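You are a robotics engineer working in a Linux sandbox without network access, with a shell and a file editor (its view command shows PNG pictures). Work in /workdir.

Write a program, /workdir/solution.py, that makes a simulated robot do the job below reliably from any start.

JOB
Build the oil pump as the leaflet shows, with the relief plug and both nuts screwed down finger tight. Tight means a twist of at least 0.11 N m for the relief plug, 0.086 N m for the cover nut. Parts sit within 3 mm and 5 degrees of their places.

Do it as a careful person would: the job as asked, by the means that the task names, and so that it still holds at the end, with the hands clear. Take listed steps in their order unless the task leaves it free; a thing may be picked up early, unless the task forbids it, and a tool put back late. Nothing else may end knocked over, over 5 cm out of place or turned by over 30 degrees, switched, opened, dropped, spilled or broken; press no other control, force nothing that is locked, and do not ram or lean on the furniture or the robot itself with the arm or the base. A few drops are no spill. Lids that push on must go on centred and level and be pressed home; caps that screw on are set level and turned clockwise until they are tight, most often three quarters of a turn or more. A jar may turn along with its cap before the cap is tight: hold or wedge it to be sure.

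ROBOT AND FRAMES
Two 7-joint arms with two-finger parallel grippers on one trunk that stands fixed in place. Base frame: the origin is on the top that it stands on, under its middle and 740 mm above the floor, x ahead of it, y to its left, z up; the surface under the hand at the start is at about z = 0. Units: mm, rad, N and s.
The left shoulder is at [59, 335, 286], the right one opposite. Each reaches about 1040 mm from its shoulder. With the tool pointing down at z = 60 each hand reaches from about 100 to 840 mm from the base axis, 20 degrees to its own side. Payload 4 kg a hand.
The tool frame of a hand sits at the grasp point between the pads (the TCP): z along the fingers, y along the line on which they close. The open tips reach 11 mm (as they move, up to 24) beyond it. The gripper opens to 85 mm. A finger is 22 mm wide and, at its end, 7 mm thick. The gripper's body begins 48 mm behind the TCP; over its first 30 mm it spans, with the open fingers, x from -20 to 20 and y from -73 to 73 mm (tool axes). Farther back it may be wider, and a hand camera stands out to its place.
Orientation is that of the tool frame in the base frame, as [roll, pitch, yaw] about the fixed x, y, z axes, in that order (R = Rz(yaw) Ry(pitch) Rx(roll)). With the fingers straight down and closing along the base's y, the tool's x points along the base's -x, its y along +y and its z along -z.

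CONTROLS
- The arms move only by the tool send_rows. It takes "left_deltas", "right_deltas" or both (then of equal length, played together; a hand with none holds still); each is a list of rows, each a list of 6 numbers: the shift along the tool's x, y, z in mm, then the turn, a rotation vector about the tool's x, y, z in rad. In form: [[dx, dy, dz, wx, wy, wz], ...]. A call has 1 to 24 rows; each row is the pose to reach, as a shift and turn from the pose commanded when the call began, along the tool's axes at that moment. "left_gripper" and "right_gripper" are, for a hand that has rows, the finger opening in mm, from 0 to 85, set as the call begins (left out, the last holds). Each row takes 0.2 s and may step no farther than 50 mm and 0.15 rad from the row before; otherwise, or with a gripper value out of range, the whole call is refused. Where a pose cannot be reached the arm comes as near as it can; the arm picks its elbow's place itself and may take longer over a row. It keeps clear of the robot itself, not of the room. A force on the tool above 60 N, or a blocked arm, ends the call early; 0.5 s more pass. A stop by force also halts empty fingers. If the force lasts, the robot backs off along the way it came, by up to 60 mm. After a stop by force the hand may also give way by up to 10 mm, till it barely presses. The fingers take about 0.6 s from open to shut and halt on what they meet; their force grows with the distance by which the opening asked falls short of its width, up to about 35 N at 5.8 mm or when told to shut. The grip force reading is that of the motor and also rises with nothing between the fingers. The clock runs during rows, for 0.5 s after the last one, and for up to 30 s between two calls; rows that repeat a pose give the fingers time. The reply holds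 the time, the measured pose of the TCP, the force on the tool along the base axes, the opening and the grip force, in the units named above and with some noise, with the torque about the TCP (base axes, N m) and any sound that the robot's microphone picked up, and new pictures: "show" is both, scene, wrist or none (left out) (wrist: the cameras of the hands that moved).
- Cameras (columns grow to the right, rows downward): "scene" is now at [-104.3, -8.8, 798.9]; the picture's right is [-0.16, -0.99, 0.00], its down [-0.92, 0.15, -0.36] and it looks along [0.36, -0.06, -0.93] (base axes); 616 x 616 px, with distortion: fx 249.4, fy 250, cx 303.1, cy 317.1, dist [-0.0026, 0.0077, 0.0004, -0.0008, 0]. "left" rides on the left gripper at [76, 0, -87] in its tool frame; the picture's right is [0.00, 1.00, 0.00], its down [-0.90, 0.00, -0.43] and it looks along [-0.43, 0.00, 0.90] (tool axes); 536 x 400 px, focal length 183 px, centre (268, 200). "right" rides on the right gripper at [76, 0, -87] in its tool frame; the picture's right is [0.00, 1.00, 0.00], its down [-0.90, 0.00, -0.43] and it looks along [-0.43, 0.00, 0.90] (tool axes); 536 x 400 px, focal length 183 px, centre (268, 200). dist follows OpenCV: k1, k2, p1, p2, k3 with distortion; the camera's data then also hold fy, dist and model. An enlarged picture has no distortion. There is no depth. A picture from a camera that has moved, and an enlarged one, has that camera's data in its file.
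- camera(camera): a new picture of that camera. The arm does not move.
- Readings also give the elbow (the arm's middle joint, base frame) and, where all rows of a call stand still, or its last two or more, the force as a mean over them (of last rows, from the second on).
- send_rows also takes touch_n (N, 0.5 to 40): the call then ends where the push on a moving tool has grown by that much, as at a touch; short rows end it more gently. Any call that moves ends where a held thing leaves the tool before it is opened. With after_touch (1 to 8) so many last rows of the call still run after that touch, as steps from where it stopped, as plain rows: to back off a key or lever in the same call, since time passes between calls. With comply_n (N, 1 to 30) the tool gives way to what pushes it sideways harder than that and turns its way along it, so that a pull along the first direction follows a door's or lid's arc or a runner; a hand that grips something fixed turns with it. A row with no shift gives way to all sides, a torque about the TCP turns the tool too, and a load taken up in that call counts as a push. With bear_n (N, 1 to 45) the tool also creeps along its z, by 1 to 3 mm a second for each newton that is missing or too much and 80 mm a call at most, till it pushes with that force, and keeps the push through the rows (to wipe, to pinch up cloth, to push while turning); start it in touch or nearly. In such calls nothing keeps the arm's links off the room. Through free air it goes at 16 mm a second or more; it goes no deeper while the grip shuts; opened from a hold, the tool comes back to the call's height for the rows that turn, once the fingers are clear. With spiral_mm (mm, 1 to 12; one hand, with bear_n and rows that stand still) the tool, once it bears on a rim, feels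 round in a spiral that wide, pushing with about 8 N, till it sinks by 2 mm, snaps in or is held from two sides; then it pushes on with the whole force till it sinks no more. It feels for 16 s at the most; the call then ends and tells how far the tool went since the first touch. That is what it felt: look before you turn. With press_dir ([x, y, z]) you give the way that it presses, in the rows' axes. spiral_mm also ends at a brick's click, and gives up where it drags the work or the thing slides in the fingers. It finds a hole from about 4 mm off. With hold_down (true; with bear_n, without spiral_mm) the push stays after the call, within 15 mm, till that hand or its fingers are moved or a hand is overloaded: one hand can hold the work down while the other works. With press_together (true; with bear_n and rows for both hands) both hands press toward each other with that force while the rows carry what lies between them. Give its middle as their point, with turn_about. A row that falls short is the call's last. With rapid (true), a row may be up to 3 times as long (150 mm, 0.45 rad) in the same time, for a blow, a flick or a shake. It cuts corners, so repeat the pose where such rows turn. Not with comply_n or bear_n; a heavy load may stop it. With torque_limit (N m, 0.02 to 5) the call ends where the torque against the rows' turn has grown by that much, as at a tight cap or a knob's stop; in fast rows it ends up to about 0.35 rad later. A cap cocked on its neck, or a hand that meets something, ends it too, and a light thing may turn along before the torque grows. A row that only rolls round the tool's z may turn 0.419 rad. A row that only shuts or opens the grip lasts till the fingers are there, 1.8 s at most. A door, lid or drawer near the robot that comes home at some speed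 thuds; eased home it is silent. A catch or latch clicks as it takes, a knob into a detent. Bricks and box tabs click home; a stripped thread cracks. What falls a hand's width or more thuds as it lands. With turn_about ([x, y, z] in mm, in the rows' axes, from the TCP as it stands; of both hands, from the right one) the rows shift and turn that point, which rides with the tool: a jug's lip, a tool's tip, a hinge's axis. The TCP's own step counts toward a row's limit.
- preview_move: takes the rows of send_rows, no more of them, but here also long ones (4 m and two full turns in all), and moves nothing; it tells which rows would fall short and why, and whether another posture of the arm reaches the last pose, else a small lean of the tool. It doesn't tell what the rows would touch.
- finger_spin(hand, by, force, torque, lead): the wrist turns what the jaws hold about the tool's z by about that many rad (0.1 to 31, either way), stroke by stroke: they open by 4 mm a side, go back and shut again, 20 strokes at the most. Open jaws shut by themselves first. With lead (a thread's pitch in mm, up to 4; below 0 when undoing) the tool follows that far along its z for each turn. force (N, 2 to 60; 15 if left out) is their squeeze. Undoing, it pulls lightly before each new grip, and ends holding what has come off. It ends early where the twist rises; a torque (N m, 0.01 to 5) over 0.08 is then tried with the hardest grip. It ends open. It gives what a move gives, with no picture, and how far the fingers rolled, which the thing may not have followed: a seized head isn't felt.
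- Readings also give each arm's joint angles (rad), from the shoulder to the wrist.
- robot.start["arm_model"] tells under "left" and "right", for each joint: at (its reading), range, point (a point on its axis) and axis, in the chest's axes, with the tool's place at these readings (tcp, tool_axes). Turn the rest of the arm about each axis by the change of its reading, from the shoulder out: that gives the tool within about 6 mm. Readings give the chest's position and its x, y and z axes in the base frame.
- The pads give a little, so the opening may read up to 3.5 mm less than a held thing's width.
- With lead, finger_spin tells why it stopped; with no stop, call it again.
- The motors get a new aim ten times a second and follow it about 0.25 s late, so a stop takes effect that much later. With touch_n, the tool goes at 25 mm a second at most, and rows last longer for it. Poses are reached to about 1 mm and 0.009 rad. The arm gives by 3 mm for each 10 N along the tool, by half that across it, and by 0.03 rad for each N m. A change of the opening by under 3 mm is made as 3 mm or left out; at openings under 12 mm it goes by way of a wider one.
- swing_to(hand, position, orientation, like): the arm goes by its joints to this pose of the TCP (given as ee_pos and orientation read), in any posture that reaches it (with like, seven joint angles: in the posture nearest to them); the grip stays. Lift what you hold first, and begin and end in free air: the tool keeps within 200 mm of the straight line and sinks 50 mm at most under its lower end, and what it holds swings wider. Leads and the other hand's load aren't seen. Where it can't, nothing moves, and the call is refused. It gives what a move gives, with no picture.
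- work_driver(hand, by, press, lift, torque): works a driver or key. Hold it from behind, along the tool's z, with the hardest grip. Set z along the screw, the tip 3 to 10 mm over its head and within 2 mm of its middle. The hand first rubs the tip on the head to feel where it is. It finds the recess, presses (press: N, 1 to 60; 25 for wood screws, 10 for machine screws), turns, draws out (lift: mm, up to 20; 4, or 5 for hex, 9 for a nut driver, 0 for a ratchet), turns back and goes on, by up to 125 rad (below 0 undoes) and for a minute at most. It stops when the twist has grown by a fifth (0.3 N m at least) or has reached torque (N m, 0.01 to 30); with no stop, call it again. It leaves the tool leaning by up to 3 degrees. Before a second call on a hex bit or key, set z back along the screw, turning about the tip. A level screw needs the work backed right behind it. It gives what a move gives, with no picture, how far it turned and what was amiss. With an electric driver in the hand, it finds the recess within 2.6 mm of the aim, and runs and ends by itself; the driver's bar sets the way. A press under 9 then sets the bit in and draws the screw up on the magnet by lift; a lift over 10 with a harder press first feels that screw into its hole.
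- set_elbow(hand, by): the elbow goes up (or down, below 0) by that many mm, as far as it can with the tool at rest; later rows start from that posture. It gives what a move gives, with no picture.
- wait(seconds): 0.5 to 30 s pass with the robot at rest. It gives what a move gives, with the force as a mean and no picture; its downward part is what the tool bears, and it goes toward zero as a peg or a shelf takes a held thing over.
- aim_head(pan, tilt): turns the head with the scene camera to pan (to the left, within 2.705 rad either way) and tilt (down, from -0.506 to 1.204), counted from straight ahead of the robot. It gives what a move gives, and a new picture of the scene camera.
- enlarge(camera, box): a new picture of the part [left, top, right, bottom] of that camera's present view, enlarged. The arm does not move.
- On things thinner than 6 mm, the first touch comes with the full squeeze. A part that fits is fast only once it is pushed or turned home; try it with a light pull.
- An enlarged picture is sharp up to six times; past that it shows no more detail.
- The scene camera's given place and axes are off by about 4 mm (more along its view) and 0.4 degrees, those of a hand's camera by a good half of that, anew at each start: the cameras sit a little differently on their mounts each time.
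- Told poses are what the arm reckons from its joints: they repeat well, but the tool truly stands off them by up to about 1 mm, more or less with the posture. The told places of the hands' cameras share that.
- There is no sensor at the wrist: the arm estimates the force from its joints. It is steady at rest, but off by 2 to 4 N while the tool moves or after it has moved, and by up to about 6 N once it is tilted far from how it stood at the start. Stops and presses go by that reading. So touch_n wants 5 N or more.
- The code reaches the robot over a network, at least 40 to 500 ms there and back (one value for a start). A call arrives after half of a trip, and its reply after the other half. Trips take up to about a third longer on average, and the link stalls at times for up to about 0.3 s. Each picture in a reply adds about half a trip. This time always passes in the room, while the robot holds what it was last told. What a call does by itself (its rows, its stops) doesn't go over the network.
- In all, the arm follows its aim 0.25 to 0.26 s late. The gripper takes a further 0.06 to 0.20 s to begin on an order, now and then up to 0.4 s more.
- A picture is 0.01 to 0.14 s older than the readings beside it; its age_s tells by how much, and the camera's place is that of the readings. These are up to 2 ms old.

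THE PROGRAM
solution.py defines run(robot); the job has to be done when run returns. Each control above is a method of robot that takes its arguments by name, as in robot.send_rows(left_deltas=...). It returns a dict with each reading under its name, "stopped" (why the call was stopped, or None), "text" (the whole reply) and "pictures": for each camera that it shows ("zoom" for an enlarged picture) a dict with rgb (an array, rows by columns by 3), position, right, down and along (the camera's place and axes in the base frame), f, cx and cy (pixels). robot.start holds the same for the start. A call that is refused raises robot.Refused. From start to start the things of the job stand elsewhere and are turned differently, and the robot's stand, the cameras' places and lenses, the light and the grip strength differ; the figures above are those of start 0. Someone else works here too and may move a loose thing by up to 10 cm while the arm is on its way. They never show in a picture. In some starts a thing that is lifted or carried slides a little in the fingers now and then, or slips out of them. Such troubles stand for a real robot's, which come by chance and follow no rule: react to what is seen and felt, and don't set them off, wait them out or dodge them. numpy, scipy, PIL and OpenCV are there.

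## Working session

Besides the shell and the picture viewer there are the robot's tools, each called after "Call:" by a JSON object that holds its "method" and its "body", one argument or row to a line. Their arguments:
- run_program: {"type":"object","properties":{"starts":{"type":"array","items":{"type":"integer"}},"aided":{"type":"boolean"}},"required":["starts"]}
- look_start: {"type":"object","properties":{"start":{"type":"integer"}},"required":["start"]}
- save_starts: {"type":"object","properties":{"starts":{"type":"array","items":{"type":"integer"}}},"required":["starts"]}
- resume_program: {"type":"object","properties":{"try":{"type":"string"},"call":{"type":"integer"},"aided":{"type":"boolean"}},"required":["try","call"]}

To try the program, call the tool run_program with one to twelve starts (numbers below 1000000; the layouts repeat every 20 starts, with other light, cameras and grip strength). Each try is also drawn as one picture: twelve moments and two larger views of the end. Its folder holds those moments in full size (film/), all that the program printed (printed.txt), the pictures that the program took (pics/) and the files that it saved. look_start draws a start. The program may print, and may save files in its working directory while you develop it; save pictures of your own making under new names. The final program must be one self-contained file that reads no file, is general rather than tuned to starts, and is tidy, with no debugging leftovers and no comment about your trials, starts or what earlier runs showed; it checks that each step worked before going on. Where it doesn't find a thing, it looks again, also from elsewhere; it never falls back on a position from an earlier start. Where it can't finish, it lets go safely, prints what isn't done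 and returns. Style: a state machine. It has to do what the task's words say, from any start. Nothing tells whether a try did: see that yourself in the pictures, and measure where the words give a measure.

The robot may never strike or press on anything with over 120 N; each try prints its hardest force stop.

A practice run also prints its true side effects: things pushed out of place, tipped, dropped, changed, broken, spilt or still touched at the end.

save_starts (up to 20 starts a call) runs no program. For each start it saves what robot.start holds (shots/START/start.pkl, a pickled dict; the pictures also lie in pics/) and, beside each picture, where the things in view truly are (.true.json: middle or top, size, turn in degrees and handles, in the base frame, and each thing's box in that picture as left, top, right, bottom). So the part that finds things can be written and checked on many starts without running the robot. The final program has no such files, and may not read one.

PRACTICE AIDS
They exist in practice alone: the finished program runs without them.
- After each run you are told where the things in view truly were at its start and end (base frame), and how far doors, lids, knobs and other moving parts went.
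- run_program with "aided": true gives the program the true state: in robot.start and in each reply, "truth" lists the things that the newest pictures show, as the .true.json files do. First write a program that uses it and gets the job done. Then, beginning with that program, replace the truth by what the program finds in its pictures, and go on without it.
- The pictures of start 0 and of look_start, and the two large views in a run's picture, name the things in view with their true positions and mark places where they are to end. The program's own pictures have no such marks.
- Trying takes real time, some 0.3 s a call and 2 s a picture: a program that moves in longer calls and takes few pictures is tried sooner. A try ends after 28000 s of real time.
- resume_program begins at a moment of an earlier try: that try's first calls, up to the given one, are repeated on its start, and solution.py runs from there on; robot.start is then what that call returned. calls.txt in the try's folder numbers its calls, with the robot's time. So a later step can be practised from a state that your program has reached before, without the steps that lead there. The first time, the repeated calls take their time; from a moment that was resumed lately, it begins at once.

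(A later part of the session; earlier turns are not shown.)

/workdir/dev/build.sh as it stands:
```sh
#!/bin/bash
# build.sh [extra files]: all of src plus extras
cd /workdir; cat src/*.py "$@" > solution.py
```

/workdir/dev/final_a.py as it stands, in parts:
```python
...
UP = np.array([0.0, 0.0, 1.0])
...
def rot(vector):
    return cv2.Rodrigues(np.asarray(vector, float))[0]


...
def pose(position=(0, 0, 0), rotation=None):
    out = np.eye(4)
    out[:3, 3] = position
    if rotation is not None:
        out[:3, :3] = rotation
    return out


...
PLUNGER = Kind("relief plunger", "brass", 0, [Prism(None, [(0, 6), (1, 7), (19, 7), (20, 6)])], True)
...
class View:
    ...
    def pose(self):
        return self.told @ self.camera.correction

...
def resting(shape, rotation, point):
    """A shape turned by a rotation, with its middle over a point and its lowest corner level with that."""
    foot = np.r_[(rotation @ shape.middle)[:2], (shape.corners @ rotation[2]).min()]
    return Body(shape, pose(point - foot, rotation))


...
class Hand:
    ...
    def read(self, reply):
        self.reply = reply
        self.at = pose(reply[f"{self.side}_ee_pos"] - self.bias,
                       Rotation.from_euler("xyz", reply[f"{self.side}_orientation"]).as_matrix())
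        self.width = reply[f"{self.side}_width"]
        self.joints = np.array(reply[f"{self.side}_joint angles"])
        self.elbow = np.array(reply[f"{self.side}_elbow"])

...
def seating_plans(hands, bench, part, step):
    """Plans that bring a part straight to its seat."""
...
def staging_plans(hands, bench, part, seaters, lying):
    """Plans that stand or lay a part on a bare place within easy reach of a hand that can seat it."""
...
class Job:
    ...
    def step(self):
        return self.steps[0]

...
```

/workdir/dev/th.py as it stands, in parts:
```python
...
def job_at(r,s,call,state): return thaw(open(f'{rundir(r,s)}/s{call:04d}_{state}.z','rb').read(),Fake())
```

```bash
cd /workdir && cat src/48_bench.py src/50_hand.py
```

```text
# ----------------------------------------------------------------------------- what is on the bench

TALLEST = 245.0  # no unknown thing on the bench is taken to be taller than this
CELL = 5.0
COLUMN = Shape([cylinder(50, 0, 340)], gap=20.0)
POST = Shape([cylinder(53, 0, 25), Prism(rectangle(38, 26), [(0, 1), (330, 1)])], gap=20.0)


class Bench:
    """The things that have been found, and a map of where the bare bench has been seen."""

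    def __init__(self, shoulders):
        self.robot = [Body(POST, np.eye(4))] + [Body(COLUMN, pose(s * [1, 1, 0])) for s in shoulders]
        self.pump = self.leaflet = None
        self.holders, self.parts, self.seated = [], [], []
        self.cells = (lattice((700, 1000, 0), CELL) + [400, 0, 0]).reshape(281, 401, 3)
        self.bare = np.zeros(self.cells.shape[:2], bool)
        from_robot = [np.linalg.norm(self.cells - body.pose[:3, 3], axis=2) for body in self.robot]
        self.unknown = np.min(from_robot, axis=0) > 100

    def things(self, without=None):
        bodies = (self.pump, self.leaflet, *self.holders, *self.parts, *self.seated)
        return [body for body in bodies if body and body is not without]

    def near(self, point, reach, without=None):
        return [body for body in self.things(without) if spread(body.middle, point) < body.shape.radius + reach]

    def accounts_for(self, point):
        """Whether a known part lies at a place."""
        return any(part.distance(np.r_[point[:2], part.lowest + 4][None])[0] < 4 for part in self.parts)

    def index(self, points):
        cells = np.clip(np.rint((points - self.cells[0, 0])[..., :2] / CELL), 0, np.array(self.bare.shape) - 1)
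        return cells[..., 0].astype(int), cells[..., 1].astype(int)

    def take_in(self, view, least=0.0):
        """Updates the maps from a view. Unknown is what no view has shown as bare bench or as a known thing.

        Patches under least mm2 are taken for low things, which a hand passes over.
        """
        pixels = view.index(view.project(self.cells))
        shown = view.clear[pixels] & (np.linalg.norm(self.cells - view.eye, axis=2) < 1.9 * view.eye[2])
        self.bare[shown] = grown(grown(view.colours["bench"], -3), 3)[pixels][shown]
        low = [piece for body in self.things(self.leaflet) for piece in body.pieces()]
        if self.leaflet:
            low.append(self.leaflet.pieces()[0] * [1, 1, 0])
        unknown = ~(self.bare & shown | grown(view.cover(low)[pixels] & shown, 3))
        _, labels, stats, _ = cv2.connectedComponentsWithStats(grown(grown(unknown, -2), 2).astype(np.uint8))
        self.unknown &= (labels > 0) & (stats[labels, cv2.CC_STAT_AREA] * CELL ** 2 > least)
        self.unknown = grown(grown(self.unknown, -2), 2)

    def distances(self, points, without=None, far=40.0, leeway=0.0):
        """Each point's distance from the bench top and from anything known, as far as it is under far.

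        The robot's own body counts as farther off by the leeway.
        """
        least = np.minimum(points[:, 2], far)
        for body in self.things(without) + self.robot:
            doubt = 5.0 - leeway if body in self.robot else 5.0 * (body is self.leaflet)
            near = np.sum((points - body.middle) ** 2, axis=1) < (body.shape.radius + far) ** 2
            if near.any():
                least[near] = np.minimum(least[near], body.distance(points[near], far) - doubt)
        return least

    def room(self, points, gaps, without=None, leeway=0.0):
        """The least free distance round some points, less the gaps that they need."""
        return float((self.distances(points, without, leeway=leeway) - gaps).min())

    def free_places(self, part):
        """Bare places near the pump where a part can be put down, as (cost, place)."""
        _, labels, stats, _ = cv2.connectedComponentsWithStats((~self.bare).astype(np.uint8))
        own = np.linalg.norm(self.cells - part.middle * [1, 1, 0], axis=2) < part.shape.radius + 25
        taken = (labels > 0) & (stats[labels, cv2.CC_STAT_AREA] > 3) & ~own
        clear = cv2.distanceTransform((~taken).astype(np.uint8), cv2.DIST_L2, 5) * CELL
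        for place, room in zip(self.cells[::8, ::8].reshape(-1, 3), clear[::8, ::8].ravel()):
            if room > part.shape.radius + 20 and spread(place, self.pump.middle) < 420 and place[0] > 200:
                room = min(room, *[body.distance(place[None] + 5 * UP, 120)[0] for body in self.things(part)])
                if room > part.shape.radius + 20:
                    yield 60 / (room - part.shape.radius) + spread(place, self.pump.middle) / 400, place

    def hidden(self, points, eye, without=None):
        """Which points lie behind something known."""
        return np.any([body.hides(points, eye) for body in self.things(without) + self.robot], axis=0)

    def risk(self, points):
        """0 if none of some points lies where an unknown thing may stand; else 1 and the share of those that do."""
        inside = self.unknown[self.index(points)] & (points[:, 2] < TALLEST)
        return float(inside.any() + inside.mean())


# ----------------------------------------------------------------------------- arms

SPAN = (256.0, 708.0)  # the distances from shoulder to wrist that the elbow allows
TOUCH = 6.0  # the push that counts as a touch
BEARING = 10.0  # the push that a part is set into its seat with
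FIRM = 25.0  # the push for a tight fit
GIVE = 0.3  # how far the arm gives under a push, in mm for each N
OVER_PARTS = 108.0  # the height at which an empty hand passes over any part


class Trouble(Exception):
    """Something did not go as planned."""


def downward(yaw):
    """The tool's axes with the fingers down and the camera on the side that yaw points to."""
    return np.c_[level(yaw), -level(yaw + np.pi / 2), -UP]


def between(A, B, count, extra_roll=0.0):
    """Poses from A to B, without A: a straight line, the shortest lean and a roll about the tool's z."""
    lean = swing(A[:3, 2], B[:3, 2])
    roll = heading((rot(lean) @ A[:3, :3]).T @ B[:3, 0]) + extra_roll
    return [pose(A[:3, 3] + s * (B[:3, 3] - A[:3, 3]), rot(s * lean) @ A[:3, :3] @ rot(UP * s * roll))
            for s in np.arange(1, count + 1) / count]


def apart(A, B):
    """How long the way between two poses is, with a radian counted as 150 mm."""
    turn = np.arccos(np.clip((np.sum(A[:3, :3] * B[:3, :3]) - 1) / 2, -1, 1))
    return float(np.linalg.norm(A[:3, 3] - B[:3, 3]) + 150 * turn)


class Hand:
    """One arm with its gripper and camera. It keeps track of the pose that it was last told."""

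    def __init__(self, robot, side):
        self.robot, self.side = robot, side
        self.outward = 1 if side == "left" else -1
        self.bias = np.zeros(3)  # how far its readings are off, against those of the hand that was calibrated first
        self.read(robot.start)
        self.aim, self.opening = self.at, 85.0
        self.camera = Camera(robot, side)
        self.mount = pose(CAMERA_AT, self.at[:3, :3].T @ camera_pose(self.camera.lens)[:3, :3])
        self.calibrated = False
        self.load = None  # what it holds, as a body in the tool's frame
        model = robot.start["arm_model"][side]
        self.shoulder = np.array(robot.start["chest position"]) + model["point"][1]
        self.roll_sign = np.sign(np.array(model["axis"][6]) @ self.at[:3, 2])
        self.roll_zero = self.joints[6] + self.roll_sign * heading(np.array(model["axis"][5]) @ self.at[:3, :3])
        self.parking = pose([220, self.outward * 560, 430], downward(-self.outward * 0.9))

    def read(self, reply):
        self.reply = reply
        self.at = pose(reply[f"{self.side}_ee_pos"] - self.bias,
                       Rotation.from_euler("xyz", reply[f"{self.side}_orientation"]).as_matrix())
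        self.width = reply[f"{self.side}_width"]
        self.joints = np.array(reply[f"{self.side}_joint angles"])
        self.elbow = np.array(reply[f"{self.side}_elbow"])

    @property
    def holding(self):
        return self.load is not None and self.width > 5

    @property
    def held(self):
        """The load in the base frame."""
        return self.load.at(self.at @ self.load.pose)

    @property
    def wound_up(self):
        """Whether the shoulder's joints have wandered to near their ends, or the wrist is rolled the other way."""
        roll = self.posture(self.at)[3]
        return abs(self.joints[0]) > 2.3 or abs(self.joints[2]) > 2.6 or abs(self.joints[6] - roll) > 2

    def posture(self, T):
        """With the elbow up: the distance from shoulder to wrist, and the wrist's swivel, bend and roll."""
        wrist = T[:3, 3] - WRIST_BACK * T[:3, 2]
        span = np.linalg.norm(wrist - self.shoulder)
        line = (wrist - self.shoulder) / span
        along = (span ** 2 + UPPER_ARM ** 2 - FOREARM ** 2) / (2 * span)
        rise = np.sqrt(max(UPPER_ARM ** 2 - along ** 2, 1.0))
        forearm = (span - along) * line - rise * unit(UP - line * line[2])
        hinge = cross(forearm, T[:3, 2])
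        roll = wrap(self.roll_zero - self.roll_sign * heading(hinge @ T[:3, :3]))
        return span, angle_between(hinge, cross(UP, line)), angle_between(forearm, T[:3, 2]), roll

    def strain(self, T, any_roll=False):
        """0 for an easy pose, 1 at the limit of the arm's reach or of a joint."""
        span, swivel, bend, roll = self.posture(T)
        aside = spread(T[:3, 3] - WRIST_BACK * T[:3, 2], self.shoulder)
        return max(0.0, 1 - (span - SPAN[0]) / 60, 1 - (SPAN[1] - span) / 60, 1 - (aside - 130) / 60,
                   1 - (2.0 - swivel) / 0.6, 1 - (bend - 0.16) / 0.2, 1 - (1.97 - bend) / 0.2,
                   0.0 if any_roll else 1 - (2.92 - abs(roll)) / 0.3)

    def skin(self, T, opening=None):
        """Points on the hand and its load at a pose, with the gaps that they need."""
        points, gaps = gripper_skin(round(self.opening if opening is None else opening))
        if self.load:
            held = apply(self.load.pose, self.load.shape.points[::3])
            points, gaps = np.concatenate([points, held]), np.r_[gaps, np.zeros(len(held))]
        return apply(T, points), gaps

    def outline(self):
        """The convex pieces of the whole arm, where it is now."""
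        wrist = self.at[:3, 3] - WRIST_BACK * self.at[:3, 2]
        joints = [self.shoulder * [1, 1, 0], self.shoulder, self.elbow, wrist]
        return ([tube_skin(a - 30 * unit(b - a), b + 30 * unit(b - a), 54, 30) for a, b in zip(joints, joints[1:])]
                + [apply(self.at, points) for points, _ in gripper_pieces(round(self.width))])

    def path(self, A, B, stride=45.0):
        """The poses of the rows from A to B, rolling the way round that the wrist allows."""
        rolls = np.unwrap([self.posture(T)[3] for T in [A] + between(A, B, 4)])
        if A is self.aim:
            rolls += TURN * np.round((self.joints[6] - rolls[0]) / TURN)
        overwound = abs(rolls[-1]) > max(np.pi, abs(rolls[0]) + 0.1)
        extra = -self.roll_sign * TURN * np.round(rolls[-1] / TURN) if overwound else 0.0
        turn = 20 * np.linalg.norm(rotvec(A[:3, :3].T @ between(A, B, 20, extra)[0][:3, :3]))
        return between(A, B, int(max(np.linalg.norm(B[:3, 3] - A[:3, 3]) / stride, turn / 0.135)) + 1, extra)

    def rows(self, poses):
        rows, turn = [], np.zeros(3)
        for step in inverse(self.aim) @ np.array(poses):
            short = rotvec(step[:3, :3])
            turn = min((short, short - TURN * unit(short)), key=lambda v: np.linalg.norm(v - turn))
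            rows.append([float(v) for v in np.r_[step[:3, 3], turn]])
        return rows

    def send(self, poses, opening=None, **options):
        """One call. Returns why it ended early, or None."""
        options[f"{self.side}_deltas"] = self.rows(poses)
        if opening is not None:
            options[f"{self.side}_gripper"] = self.opening = float(np.clip(opening, 0, 85))
        self.read(self.robot.send_rows(**options))
        ended = self.reply["stopped"] or next((key for key in self.reply if "out of reach" in key), None)
        if ended and "left the tool" in ended:
            self.read(self.robot.wait(seconds=1.0))  # till the empty fingers have shut
        self.aim = self.at if ended or "bear_n" in options else poses[-1]
        return ended

    def follow(self, poses, opening=None, rest=0, **options):
        """Goes through some poses, and rests for some rows. Returns why it ended early, or None."""
        poses = list(poses) + [poses[-1]] * rest
        size = int(np.ceil(len(poses) / np.ceil(len(poses) / 22)))
        for first in range(0, len(poses), size):
            ended = self.send(poses[first:first + size], opening, **options)
            if ended:
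                return ended
        if rest and apart(self.aim, self.at) > 2.0:
            self.aim = self.at
        return None

    def move(self, T, stride=45.0, **options):
        return self.follow(self.path(self.aim, T, stride), **options)

    def bring(self, T, stride, **options):
        """Moves the load to a pose, but stops at a touch."""
        return self.move(T @ inverse(self.load.pose), stride, rest=2, touch_n=TOUCH, **options)

    def press(self, poses, force=BEARING, **options):
        """Goes through some poses while it bears downward, and then eases off."""
        self.send(poses, bear_n=force, press_dir=[float(v) for v in -self.aim[2, :3]], **options)
        self.send([shifted(self.aim, UP * GIVE * force)])
        self.aim = self.at

    def spin(self, by, lead, torque=0.3):
        """Turns the load about the tool's axis. Returns why it ended early, or an empty text."""
        self.read(self.robot.finger_spin(hand=self.side, by=by, lead=lead, torque=torque))
        self.aim, self.opening = self.at, self.width
        return self.reply["stopped"] or ""

    def is_fast(self):
        """Whether the load holds against a light pull."""
        start = self.aim
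        self.move(shifted(start, 4 * UP), 2, rest=1)
        fast = self.at[2, 3] - start[2, 3] < 1.8
        if fast:
            self.send([shifted(self.aim, -4 * UP)])
            self.aim = self.at
        return fast

    def set_fingers(self, opening):
        return self.send([self.aim], opening)

    def reaches(self, poses):
        """Whether the arm can go through these poses from where it is."""
        some = [poses[int(k)] for k in np.linspace(0, len(poses) - 1, min(len(poses), 24))]
        return "fall short" not in self.robot.preview_move(**{f"{self.side}_deltas": self.rows(some)})["text"]

    def swing_to(self, T):
        """Goes to a pose by the joints, ending with the elbow up."""
        wrist = T[:3, 3] - WRIST_BACK * T[:3, 2]
        _, _, bend, roll = self.posture(T)
        like = [-self.outward * heading(wrist - self.shoulder), -0.1, 0.0, 1.5, 0.0, float(bend), float(roll)]
        angles = Rotation.from_matrix(T[:3, :3]).as_euler("xyz").tolist()
        self.read(self.robot.swing_to(hand=self.side, position=T[:3, 3].tolist(), orientation=angles, like=like))
        self.aim = self.at

    def look(self, point, radius):
        fingers = [apply(self.at, points) for points, _ in gripper_pieces(round(self.width))[:11]]
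        view = self.camera.enlarge(self.at @ self.mount, point, radius, fingers)
        view.told[:3, 3] = apply(self.at, self.mount[:3, 3])
        return view


# ----------------------------------------------------------------------------- ways through the air

def routes(hand, bench, goal, opening, margin=12.0):
    """Ways to a pose, the shortest first: up, across (maybe by way of an easy pose), and down."""
    start = hand.aim
    opening = max(opening, hand.opening)
    ends = [hand.skin(T, opening) for T in (start, goal)]
    strain = max(1.0, hand.strain(start) + 0.05)
    cramped = min((body.distance(points) - gaps).min() for body in bench.robot for points, gaps in ends)
    leeway = max(0.0, margin + 6 - cramped)  # it may come as near to the robot's body as it is at either end
    floor = 0.0 if hand.load else min(OVER_PARTS, max(points[:, 2].min() for points, _ in ends) - 1)
    stride = 32.0 if hand.load else 45.0
    legs = {}

    def leg(A, B, upright):
        """The poses of one straight leg and its risk; no poses if it can't be used."""
        if (id(A), id(B)) not in legs:
            poses, risk = [] if A is B else hand.path(A, B, stride), 0.0
            if any(hand.strain(T) > strain for T in poses):
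                poses = None
            for T in [] if upright or not poses else between(A, poses[0], 1) + [
                    P for a, b in zip(poses, poses[1:]) for P in between(a, b, 2)] + [A]:
                points, gaps = hand.skin(T, opening)
                risk = max(risk, bench.risk(points))
                if points[:, 2].min() < floor or bench.room(points, gaps, leeway=leeway) < margin:
                    poses = None
                    break
            legs[id(A), id(B)] = poses, risk
        return legs[id(A), id(B)]

    rises, falls = ([T] + [shifted(T, UP * z) for z in (25, 50, 80, 120, 180, 250, 330)] for T in (start, goal))
    toward = heading(bench.pump.middle - hand.shoulder)
    hubs = [None] + [pose(hand.shoulder * [1, 1, 0] + 420 * level(toward + turn) + UP * z, downward(toward + turn))
                     for z in (170, 270, 370) for turn in (0, hand.outward * 0.7, hand.outward * 1.5)]
    ways = [[start, a] + [hub] * (hub is not None) + [b, goal] for a in rises for b in falls for hub in hubs]
    ways.sort(key=lambda way: sum(map(apart, way, way[1:])))
    for allowed in (max(bench.risk(points) for points, _ in ends), np.inf):
        for way in ways:
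            poses = []
            for k in (0, len(way) - 2, *range(1, len(way) - 2)):
                part, risk = leg(way[k], way[k + 1], k in (0, len(way) - 2))
                if part is None or risk > allowed:
                    break
                poses.append((k, part + part[-1:]))
            else:
                yield [T for _, part in sorted(poses, key=lambda entry: entry[0]) for T in part] or [goal]


def travel(hand, bench, goal, opening=None, then=()):
    """Takes a hand to a pose. False if there is no way there, or on through the poses of then."""
    opening = hand.opening if opening is None else opening
    for poses in itertools.islice(routes(hand, bench, goal, opening), 0, 12, 5):
        if hand.reaches(poses + list(then)):
            ended = hand.follow(poses, opening if opening < hand.opening else None, rest=3)
            if ended:
                raise Trouble(f"the {hand.side} hand was stopped on its way: {ended}")
            if opening > hand.opening:
                hand.set_fingers(opening)
            return True
    return False


def park(hand, bench):
    """Takes a hand out of the way, and its arm into the usual posture."""
    with suppress(Trouble):
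        travel(hand, bench, hand.parking)
    if hand.at[2, 3] < 380:
        hand.move(at_height(hand.aim, 400))
    hand.swing_to(hand.parking)


def ball(point):
    """Points round a place, over the bench top."""
    return point + lattice((8, 8, 8), 8) + UP * max(0.0, 9 - point[2])


def viewpoints(hand, bench, points, earlier=(), distance=135.0, without=None, slant=0.45):
    """Poses from which a hand's camera sees some points well and from another side than earlier, the best first."""
    point = points.mean(0)
    leans = [np.zeros(3)] + [size * level(k * TURN / 6) for size in (0.35, 0.7) for k in range(6)]
    sides = [unit(view.eye - point) for view in earlier]
    options = []
    aheads = (-45, 0, 50) if slant else (50, CAMERA_AT[0])
    for lean, yaw, ahead, farther in itertools.product(leans, np.arange(12) * TURN / 12, aheads, (0, 60, 150)):
        axes = rot(lean) @ downward(yaw)
        T = pose(point - axes @ [ahead, 0, distance + farther], axes)
        side = unit(apply(T, hand.mount[:3, 3]) - point)
        sameness = sum(max(0.0, 0.65 - angle_between(side, other)) for other in sides)
        cost = (5 * sameness + 1.5 * abs(angle_between(side, UP) - slant) + 1.2 * np.linalg.norm(lean) + farther / 150
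                + apart(hand.aim, T) / 900)
        options.append((cost, T))

    def judge(T):
        skin, gaps = hand.skin(T, 85)
        if hand.strain(T) >= 1 or skin[:, 2].min() < OVER_PARTS or bench.room(skin, gaps) < 14:
            return None
        hidden = bench.hidden(points, apply(T, hand.mount[:3, 3]), without)
        return 0.5 * hand.strain(T) + 4 * hidden.mean() + 12 * bench.risk(skin), T

    return cheapest_first(options, judge, 200)
```

```bash
cd /workdir && cat dev/th.py dev/t12.py dev/hook.py dev/lg.sh; cat src/10_geom.py src/25_things.py; ls runs/045_start155 runs/037_start15 | head -40
```

```text
"""thaw(run,start,call,state) -> job with a fake robot"""
exec(open('dev/off.py').read())
import io,zlib
np.set_printoptions(precision=2,suppress=True,linewidth=200)
_h=open('dev/hook.py').read(); exec(_h[_h.index('def thaw'):_h.index('def _keep')])
class Fake:
    class Refused(Exception): pass
    def preview_move(s,**k): return dict(text='ok')
def job_at(r,s,call,state): return thaw(open(f'{rundir(r,s)}/s{call:04d}_{state}.z','rb').read(),Fake())
exec(open('dev/th.py').read())
for r,s,c in ((40,129,405),(40,129,325),(40,129,454)):
    j=job_at(r,s,c,'choose'); t=time.time(); st=j.choose(); p=j.plan
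    print(st,p.hand.side,p.seats,round(time.time()-t,1),'grasp roll',round(p.hand.posture(p.grasp)[3],2))
    for c,T in p.targets:
        P=at_height(T,j.step.let_go)@p.grip.tool
        print('   ',round(c,2),round(p.hand.posture(P)[3],2),round(turning_room(p.hand,j.bench,P),2))

# ---- development hooks
import pickle,time,os,traceback
np.set_printoptions(precision=2,suppress=True,linewidth=220)
CLK=[0.0,0]; JOB=[]
def log(*a): open('log.txt','a').write(f'{CLK[0]:6.1f} '+' '.join(f'{x:.2f}' if isinstance(x,float) else str(x) for x in a)+'\n')
VIEWS=[]
_enl=Camera.enlarge
def _enlarge(self,place,point,radius,in_front=()):
    v=_enl(self,place,point,radius,in_front); v.n=len(VIEWS); VIEWS.append(0); return v
Camera.enlarge=_enlarge
def pk(v): return dict(pic={k:x for k,x in v.picture.items() if k!='rgb'},png=cv2.imencode('.png',v.rgb)[1],told=v.told,clear=np.packbits(v.clear),cam=v.camera.name,corr=v.camera.correction,tint=v.camera.bench_tint,n=v.n)
SH={PUMP:'PUMP',LEAFLET:'LEAFLET',GEAR_HOLDER:'GEAR_HOLDER',RELIEF_HOLDER:'RELIEF_HOLDER',DRIVE:'DRIVE',IDLER:'IDLER',PLUNGER:'PLUNGER',SPRING:'SPRING',PLUG:'PLUG',COVER:'COVER',NUT:'NUT'}
def pb(b): return b and (SH[b.shape],b.pose)
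def pbench():
    b=JOB[0].bench; return dict(pump=pb(b.pump),leaflet=pb(b.leaflet),holders=[pb(x) for x in b.holders],parts=[pb(x) for x in b.parts],seated=[pb(x) for x in b.seated],unknown=np.packbits(b.unknown),bare=np.packbits(b.bare))
def dump(tag,views,bodies,**more):
    pickle.dump(dict(tag=tag,views=[pk(v) for v in views],bodies=[pb(b) for b in bodies],bench=pbench(),**more),open(f'v{views[0].n:03d}_{tag}.pkl','wb'))
def deg(R): return np.degrees(rotvec(R))
def desc(b): return b and f'{b.shape.name.split()[-1]} {b.middle} t{np.degrees(np.arccos(np.clip(b.axis[2],-1,1))):.0f}'
_read=Hand.read
def _rd(self,reply):
    _read(self,reply); CLK[0]=reply['clock']
    for k in reply:
        if any(w in k for w in('sound','hear','left the','micro')): log('  !!',k,reply[k])
Hand.read=_rd
def _reaches(self,poses):
    some = [poses[int(k)] for k in np.linspace(0, len(poses) - 1, min(len(poses), 24))]
    t=self.robot.preview_move(**{f"{self.side}_deltas": self.rows(some)})["text"]
    if 'fall short' in t: log('  PREVIEW',poses[-1][:3,3],t[:260].replace('\n',' '))
    return 'fall short' not in t
Hand.reaches=_reaches
_send=Hand.send
def _sd(self,poses,opening=None,**o):
    e=_send(self,poses,opening,**o)
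    if e or o or self.load or opening==0:
        d=inverse(poses[-1])@self.at; x=[f'{k}: {v}' for k,v in self.reply.items() if not k.startswith(('left_','right_','chest','head','text','clock','pictures','truth','stopped','left joints','right joints'))]
        foot=apply(inverse(JOB[0].bench.pump.pose),self.held.pose[:3,3]) if self.load else self.at[:3,3]
        log('   send',len(poses),','.join(o),'foot' if self.load else 'at',foot,'err',d[:3,3],deg(d[:3,:3]),'w',float(self.width),'F',np.array(self.reply[f'{self.side}_ft_force']),(e or '').replace('the force on the tool changed by as much as was asked','TOUCH').split('; the comm')[0][:120],*x)
    return e
Hand.send=_sd
_sw=Hand.swing_to
def _swing(self,T):
    j=self.joints; t=CLK[0]; _sw(self,T); log('   swing',self.side,j,'->',self.joints,float(CLK[0]-t))
Hand.swing_to=_swing
_spin=Hand.spin
def _sp(self,*a):
    r=_spin(self,*a); log('   spin',a,'foot',apply(inverse(JOB[0].bench.pump.pose),self.held.pose[:3,3]),'tilt',float(np.degrees(np.arccos(-self.at[2,2]))),'w',float(self.width),self.reply.get('fingers rolled'),self.reply.get('strokes'),self.reply['stopped'],self.joints,self.elbow.round()); return r
Hand.spin=_sp
_rec=recognise
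def recognise(spot,views,bench):
    b=_rec(spot,views,bench); log('  spot',views[0].n,spot.kinds[0].name.split()[-1],spot.middle,float(spot.merit),'->',desc(b),support(b,views,bench.near(b.middle,80)) if b else '')
    dump('rec',views,[b],spot=([SH[k] for k in spot.kinds],spot.middle,spot.merit,spot.reach)); return b
_cal=calibrate
def calibrate(p,views):
    b=_cal(p,views); c=views[0].camera.correction; log('  cal',views[0].n,b.pose[:3,3],float(np.degrees(heading(b.pose[:3,0]))),support(b,views),c[:3,3],deg(c[:3,:3])); dump('cal',views,[b]); return b
_fih=find_in_hand
def find_in_hand(hand,view,others):
    q,b=_fih(hand,view,others); h=hand.held; A=hand.at[:3,:3]
    log('  in hand',view.n,q,support(h,[view],others),'shift',(b.middle-h.middle)@A,'turn',deg(b.pose[:3,:3]@h.pose[:3,:3].T)@A); dump('hand',[view],[b,h],at=hand.at,width=hand.width); return q,b
_fis=find_in_seat
def find_in_seat(step,home,views,others):
    q,b=_fis(step,home,views,others); d=inverse(JOB[0].bench.pump.pose)@b.pose
    log('  in seat',views[0].n,q,d[:3,3]-[*step.at,step.home],'turn',deg(b.pose[:3,:3]@home[:3,:3].T),'colour',colour_share(b,views,others)); dump('seat',views,[b],home=home,step=STEPS.index(step)); return q,b
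_bf=best_fit
def best_fit(bodies,views,reaches,doubt,others=(),frame=None):
    q,b=_bf(bodies,views,reaches,doubt,others,frame)
    if doubt is RESTING: log('  hover',views[0].n,q,b.middle-bodies[0].middle,deg(b.pose[:3,:3]@bodies[0].pose[:3,:3].T)); dump('hover',views,[b,bodies[0]])
    return q,b
_fit=fit
def fit(body,views,reaches,doubt=FREE,others=(),frame=None,camera_doubt=None):
    b=_fit(body,views,reaches,doubt,others,frame,camera_doubt)
    if doubt is NEARLY_FIXED: log('  pump',support(b,views,others),(b.pose@inverse(body.pose)@frame-frame)[:3,3],deg(b.pose[:3,:3]@body.pose[:3,:3].T)[2:])
    return b
_ns=Job.note_spots
def _note(self,views):
    n=len(self.spots); _ns(self,views); log('  spots',views[0].n,[(s.kinds[0].name.split()[-1][:5],*map(int,s.middle[:2]),round(float(s.merit),1)) for s in self.spots[n:]][:24]); dump('spots',views,[])
Job.note_spots=_note
def _wrap(name):
    f=getattr(Job,name)
    def g(self):
        if name not in('find','search'): log(name.upper(),self.steps[0].kind.name if self.steps else '',self.hand and self.hand.side)
        try: r=f(self)
        except Exception as e:
            log('TROUBLE',name,repr(e)[:300])
            if not isinstance(e,(Trouble,self.robot.Refused)): log(traceback.format_exc())
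            raise
        if name=='choose':
            p=self.plan; T=p.grasp; log('  plan',p.hand.side,'seat' if p.seats else 'STAGE',desc(p.part),'lean',float(np.degrees(np.arccos(np.clip(-T[2,2],-1,1)))),'w',p.grip.width,float(p.opening),'tips',float(p.grip.corners[:,2].min()))
        return r
    setattr(Job,name,g)
for _s in State:
    if _s is not State.END: _wrap(_s.name.lower())
import io,zlib,base64,copy,sys,types
class Counting:
    def __init__(s,r): s.r=r; s.start=r.start; s.Refused=r.Refused
    def __getattr__(s,k):
        def call(**a):
            out=getattr(s.r,k)(**a); CLK[1]+=1; return out
        return call
def freeze(job):
    m=sys.modules.setdefault(Job.__module__,types.ModuleType('x'))
    for n in('Hand','Camera','Bench','Body','Plan','Grip','Spot'): setattr(m,n,globals()[n])
    class P(pickle.Pickler):
        def persistent_id(s,o):
            if o is job.robot: return 'robot'
            if isinstance(o,Shape): return SH.get(o) or ('POST' if o is POST else 'COLUMN')
            if o is job.overview: return 'list'
            if o is job.head_aims: return 'aims'
            if o is job.bench.cells: return 'cells'
            if isinstance(o,Step): return f'step{STEPS.index(o)}'
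            if isinstance(o,np.ndarray) and o.ndim==3 and o.dtype==np.uint8: return f'zeros{o.shape}'
            if isinstance(o,(Iterator,State)): return 'iter'
    b=io.BytesIO(); P(b).dump(job.__dict__); return zlib.compress(b.getvalue())
def thaw(data,robot):
    class U(pickle.Unpickler):
        def find_class(s,m,n): return globals()[n] if n in('Hand','Camera','Bench','Body','Plan','Grip','Spot') else super().find_class(m,n)
        def persistent_load(s,k):
            if k.startswith('zeros'): return np.zeros(eval(k[5:]),np.uint8)
            if k.startswith('step'): return STEPS[int(k[4:])]
            return dict(robot=robot,list=[],aims=itertools.cycle(HEAD_AIMS),iter=iter(()),cells=Bench([]).cells).get(k,globals().get(k))
    j=Job.__new__(Job); j.failed=[]; j.felt_home=j.tight=False; j.__dict__.update(U(io.BytesIO(zlib.decompress(data))).load()); return j
def _keep(name):
    f=getattr(Job,name)
    def g(self):
        try: open(f's{CLK[1]:04d}_{name}.z','wb').write(freeze(self))
        except Exception as e: log('freeze failed',repr(e))
        return f(self)
    setattr(Job,name,g)
for _s in('find','choose','seat','screw','check','set_down','drag','push_home'): _keep(_s)
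def run(robot):
    t0=time.time(); robot=Counting(robot); first=State.START
    if 'FROZEN' in globals(): j=thaw(base64.b64decode(FROZEN[0]),robot); first=State[FROZEN[1]]; CLK[1]=FROZEN[2]
    else: j=Job(robot)
    JOB.append(j)
    if 'experiment' in globals(): experiment(j)
    else: j.state=first; j.run()
    print(f'clock {CLK[0]:.0f} views {len(VIEWS)} real {time.time()-t0:.0f}')
#!/bin/bash
# lg.sh run start from to : compact log between robot times
awk -v a=${3:-0} -v b=${4:-99999} '$1+0>=a && $1+0<=b' /workdir/runs/$(printf %03d $1)_start$2/log.txt | grep -v -E "freeze|CHOOSE|GRASP|CARRY|SEAT|CHECK|SCREW|send 1  foot" | sed -e 's/bear_n,press_dir/BEAR/' -e 's/err \[[^]]*\] \[[^]]*\]//' -e 's/  */ /g' -e 's/\[ /[/g' | cut -c1-${5:-190}
# ----------------------------------------------------------------------------- geometry

UP = np.array([0.0, 0.0, 1.0])
TURN = 2 * np.pi


def unit(v):
    v = np.asarray(v, float)
    return v / (np.linalg.norm(v, axis=-1, keepdims=True) + 1e-12)


def cross(a, b):
    return np.array([a[1] * b[2] - a[2] * b[1], a[2] * b[0] - a[0] * b[2], a[0] * b[1] - a[1] * b[0]])


def rot(vector):
    return cv2.Rodrigues(np.asarray(vector, float))[0]


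def rotvec(matrix):
    return Rotation.from_matrix(matrix).as_rotvec()


def pose(position=(0, 0, 0), rotation=None):
    out = np.eye(4)
    out[:3, 3] = position
    if rotation is not None:
        out[:3, :3] = rotation
    return out


def inverse(T):
    return pose(-T[:3, :3].T @ T[:3, 3], T[:3, :3].T)


def apply(T, points):
    return np.asarray(points, float) @ T[:3, :3].T + T[:3, 3]


def about(point, vector):
    """The motion that turns about a point."""
    R = rot(vector)
    return pose(point - R @ point, R)


def shifted(T, offset):
    return pose(T[:3, 3] + offset, T[:3, :3])


def at_height(T, z):
    return pose([*T[:2, 3], z], T[:3, :3])


def heading(v):
    return float(np.arctan2(v[1], v[0]))


def level(angle):
    return np.array([np.cos(angle), np.sin(angle), 0.0])


def wrap(angle, period=TURN):
    return (angle + period / 2) % period - period / 2


def angle_between(a, b):
    return float(np.arctan2(np.linalg.norm(cross(a, b)), np.dot(a, b)))


def swing(a, b):
    """The shortest turn that takes direction a to direction b, as a rotation vector."""
    return unit(cross(a, b)) * angle_between(a, b)


def cheapest_first(options, judge, enough=25):
    """Yields results by their whole cost. Options are (cost, option); judge gives (further cost, result) or None."""
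    good = []
    for cost, option in sorted(options, key=lambda entry: entry[0]):
        while good and (good[0][0] <= cost or len(good) >= enough):
            yield good.pop(0)
        verdict = judge(option)
        if verdict:
            good = sorted(good + [(cost + verdict[0], verdict[1])], key=lambda entry: entry[0])
    yield from good


def spread(a, b):
    """Distance in the plane of the bench."""
    return float(np.linalg.norm(np.asarray(a)[:2] - np.asarray(b)[:2]))


def cylinder(radius, z0, z1, at=(0, 0), **options):
    return Prism(None, [(z0, radius), (z1, radius)], at, **options)


def slab(half_x, half_y, height, at=(0, 0)):
    return Prism(rectangle(half_x, half_y), [(0, 1), (height - 1, 1), (height, 0.988)], at)


HEXAGON = regular(6)
TEETH = toothed([(12.75, 2.25), (14.2, 2.5), (15.7, 2.6), (17.2, 2.23), (18.6, 1.59), (19.95, 0.6)], 10)
PITCH = TURN / 10
FLANGE = rounded([(s * x, s * y) for s in (1, -1) for x, y in ((55.6, 27.6), (55.6, 1.4), (25, -27.6))], 12.5)

# The pump's frame lies on the bench: x from the drive gear to the idler, y toward the relief tower.
DRIVE_AT, IDLER_AT, TOWER_AT, STUDS_AT = (-17, 0), (17, 0), (0, 66), ((52, 24), (-52, -24))
HOLDER_TOP, PLATE_TOP, BODY_TOP, TOWER_TOP, STUD_TOP = 10.0, 12.0, 57.0, 79.0, 73.0
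PLATE = slab(85.1, 72, PLATE_TOP, (0, 19))
PUMP = Shape([PLATE,
              Prism(FLANGE, [(PLATE_TOP, 1), (BODY_TOP, 1)]),
              cylinder(20.3, 32, BODY_TOP, DRIVE_AT, hole=True),
              cylinder(20.3, 32, BODY_TOP, IDLER_AT, hole=True),
              cylinder(6.15, 18, 32, DRIVE_AT, hole=True),
              Prism(None, [(31, 5.95), (54.7, 5.95), (55.5, 5.15)], IDLER_AT),
              *[cylinder(4, 40, STUD_TOP, at) for at in STUDS_AT],
              cylinder(14, PLATE_TOP, TOWER_TOP, TOWER_AT),
              cylinder(8.3, 68, TOWER_TOP, TOWER_AT, hole=True),
              cylinder(7.3, 18, 68, TOWER_AT, hole=True, drawn=False),
              Prism(rectangle(11, 8), [(PLATE_TOP, 1), (44, 1)], (0, 46), drawn=False),
              Prism(rectangle(12, 5), [(20, 1), (46, 1)], (0, -44), drawn=False),
              *[cylinder(7, PLATE_TOP, 19, (x, y), drawn=False) for x in (-76, 76) for y in (-44, 82)]], gap=2.0)
RELIEF_HOLDER = Shape([slab(85, 60, 10),
                       *[piece for x, outer, top in ((-55, 12, 15), (0, 11.5, 22), (55, 13, 22))
                         for piece in (cylinder(outer, 9, top, (x, 30)),
                                       cylinder(outer - 4.5, 10, top, (x, 30), hole=True))],
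                       *[cylinder(r, 9, top, (x, -30)) for x in (-30, 30) for r, top in ((7, 13), (3.5, 19))]], gap=2.0)
GEAR_HOLDER = Shape([slab(85, 55, 10), cylinder(12.5, 9, 15, (-41, 0)), cylinder(5.3, 9, 24, (-41, 0)),
                     cylinder(11, 9, 26, (45, 0)), cylinder(6.5, 10, 26, (45, 0), hole=True)], gap=2.0)
# The leaflet is a board that leans back over its foot; its frame has z along the ridge and y up.
LEAFLET = Shape([Prism([(64.5, -88), (64.5, 177), (-128.5, -88)], [(-210, 1), (210, 1)], (32, 88))], gap=6.0)
LEAFLET_UP = np.array([[0.0, 0.0, 1.0], [1.0, 0.0, 0.0], [0.0, 1.0, 0.0]])


class Kind(Shape):
    """A kind of part. A two-ended one may go in either way up."""

    def __init__(self, name, colour, period, prisms, two_ended=False, gap=1.0):
        super().__init__(prisms, gap)
        self.name, self.colour, self.period, self.two_ended = name, colour, period, two_ended


DRIVE = Kind("drive gear", "grey", PITCH,
             [Prism(None, [(0, 5.3), (0.7, 6), (71.3, 6), (72, 5.3)]), Prism(TEETH, [(14, 1), (39, 1)]),
              Prism(HEXAGON, [(71, 4.5), (85, 4.5), (86, 3.95)], drawn=False)])
IDLER = Kind("idler gear", "grey", PITCH, [Prism(TEETH, [(0, 1), (25, 1)]), cylinder(6.13, 0, 25, hole=True)], True)
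PLUNGER = Kind("relief plunger", "brass", 0, [Prism(None, [(0, 6), (1, 7), (19, 7), (20, 6)])], True)
SPRING = Kind("relief spring", "blue", 0, [cylinder(6.23, 0, 32), cylinder(4.42, 0, 32, hole=True)], True)
PLUG = Kind("relief plug", "brass", TURN / 6, [cylinder(8, 0, 9), Prism(HEXAGON, [(8.7, 11), (19.5, 11), (20.8, 10)])])
COVER = Kind("pump cover", "grey", TURN,
             [Prism(FLANGE, [(0, 1), (8, 1)]), cylinder(13, 7, 28, DRIVE_AT), cylinder(6.3, 0, 28, DRIVE_AT, hole=True),
              *[cylinder(4.4, 0, 8, at, hole=True) for at in STUDS_AT],
              Prism(rectangle(19, 2.3), [(7, 1), (14, 1)], (15, 0), drawn=False)], gap=1.5)
NUT = Kind("cover nut", "brass", TURN / 6,
           [cylinder(8.4, 0, 1.7), Prism(HEXAGON, [(1, 6.55), (12, 6.55)]), cylinder(4.2, 0, 12, hole=True)], gap=0.7)


runs/037_start15:
calls.txt
film
film.png
log.txt
pics
printed.txt
s0042_find.z
s0055_find.z
s0067_find.z
s0076_find.z
s0086_find.z
s0095_find.z
s0104_find.z
s0114_find.z
s0124_find.z
s0133_find.z
s0143_find.z
s0146_find.z
s0156_choose.z
s0156_find.z
s0163_seat.z
s0169_check.z
s0176_choose.z
s0176_find.z
s0184_seat.z
s0190_check.z
s0197_choose.z
s0197_find.z
s0207_find.z
s0211_find.z
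s0220_choose.z
s0220_find.z
s0229_set_down.z
s0233_find.z
s0244_choose.z
s0244_find.z
s0251_seat.z
s0278_check.z
s0285_push_home.z
```

```bash
cd /workdir && dev/build.sh && cat > dev/t13.py <<'E'
exec(open('dev/th.py').read())
j=job_at(37,15,220,'choose')
print(j.step.kind.name,[ (p.shape.name,p.middle,p.axis) for p in j.bench.parts], j.bench.pump.pose[:3,3], j.hand.side)
print([h.middle for h in j.bench.holders], j.bench.leaflet.middle)
b=j.bench
b.parts=[p for p in b.parts if p.shape is not PLUNGER]
for hd in (0,np.pi/2,0.7):
  R=rot(UP*hd)@rot([0,np.pi/2,0])
  part=resting(PLUNGER,R,np.array([221.,-201,0])); print('part',part.middle,part.axis)
  b.parts=[p for p in b.parts if p.shape is not PLUNGER]+[part]
  ranked=[(h,float(h is not j.hands[0])) for h in j.hands]
  for name,g in (('seat',lambda:seating_plans(ranked,b,part,j.step)),('stand',lambda:staging_plans(ranked,b,part,j.hands,False)),('lie',lambda:staging_plans(ranked,b,part,j.hands,True))):
    t=time.time()
    for c,p in itertools.islice(g(),3):
        T=p.grasp; tg=next(p.targets)
        print('  ',name,round(c,2),p.hand.side,'lean',round(np.degrees(np.arccos(-T[2,2]))),'tool z',T[:3,2],'target',round(tg[0],2),tg[1][:3,3],tg[1][:3,2])
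    print('  ',name,'t',round(time.time()-t,1))
E
python dev/t13.py; cat runs/045_start155/printed.txt | head -30; ls runs/045_start155
```

```text
relief plunger [('pump cover', array([543.94, 295.7 ,  14.  ]), array([-0.,  0.,  1.])), ('relief plug', array([ 507.3, -169.1,   10.4]), array([-0., -0., -1.])), ('cover nut', array([ 436.68, -227.08,   17.53]), array([-0.05, -0.98, -0.17])), ('relief spring', array([272.77, -27.56,  28.  ]), array([-0., -0.,  1.])), ('cover nut', array([359.92,   4.08,  18.  ]), array([0., 0., 1.])), ('relief plunger', array([341.34,  36.02,  63.07]), array([-0.94, -0.07,  0.33]))] [300.01  29.38   0.01] right
[array([ 408.55, -216.63,   11.  ]), array([294.9 , 243.73,  13.  ])] [ 633.06 -119.83  132.5 ]
part [ 221. -201.    7.] [1. 0. 0.]
   seat t 0.2
   stand 19.37 left lean 60 tool z [ 0.87 -0.   -0.5 ] target 1.84 [ 220. -200.   20.] [ 0.  0. -1.]
   stand t 0.3
   lie 4.32 left lean 0 tool z [ 0. -0. -1.] target 1.85 [ 211.34 -195.      7.  ] [ 0.87 -0.5   0.  ]
   lie 4.32 left lean 0 tool z [ 0. -0. -1.] target 1.85 [ 211.34 -195.      7.  ] [ 0.87 -0.5   0.  ]
   lie 4.64 left lean 0 tool z [ 0. -0. -1.] target 1.85 [ 211.34 -195.      7.  ] [ 0.87 -0.5   0.  ]
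   lie t 2.1
part [ 221. -201.    7.] [0. 1. 0.]
   seat t 0.0
   stand t 0.1
   lie 4.27 left lean 0 tool z [ 0.  0. -1.] target 1.8 [ 220. -210.    7.] [0. 1. 0.]
   lie 4.59 left lean 0 tool z [ 0.  0. -1.] target 1.8 [ 220. -210.    7.] [0. 1. 0.]
   lie 4.59 left lean 0 tool z [ 0.  0. -1.] target 1.8 [ 220. -210.    7.] [0. 1. 0.]
   lie t 2.3
part [ 221. -201.    7.] [0.76 0.64 0.  ]
   seat t 0.1
   stand 7.06 left lean 60 tool z [-0.66 -0.56 -0.5 ] target 1.76 [ 220. -240.    0.] [0. 0. 1.]
   stand t 0.4
   lie 4.29 left lean 0 tool z [ 0. -0. -1.] target 1.82 [ 211.34 -205.      7.  ] [0.87 0.5  0.  ]
   lie 4.6 left lean 0 tool z [ 0. -0. -1.] target 1.82 [ 211.34 -205.      7.  ] [0.87 0.5  0.  ]
   lie 4.6 left lean 0 tool z [ 0. -0. -1.] target 1.82 [ 211.34 -205.      7.  ] [0.87 0.5  0.  ]
   lie t 2.8
Trouble: the right hand was stopped on its way: stopped in row 4 (right hand): the held thing left the tool; the commanded pose is now the measured one
Trouble: there is no way to take the relief plunger as it lies
Not done: relief plunger, relief spring, relief plug, pump cover, cover nut, cover nut.
calls.txt
film
film.png
pics
printed.txt
solution.py
```

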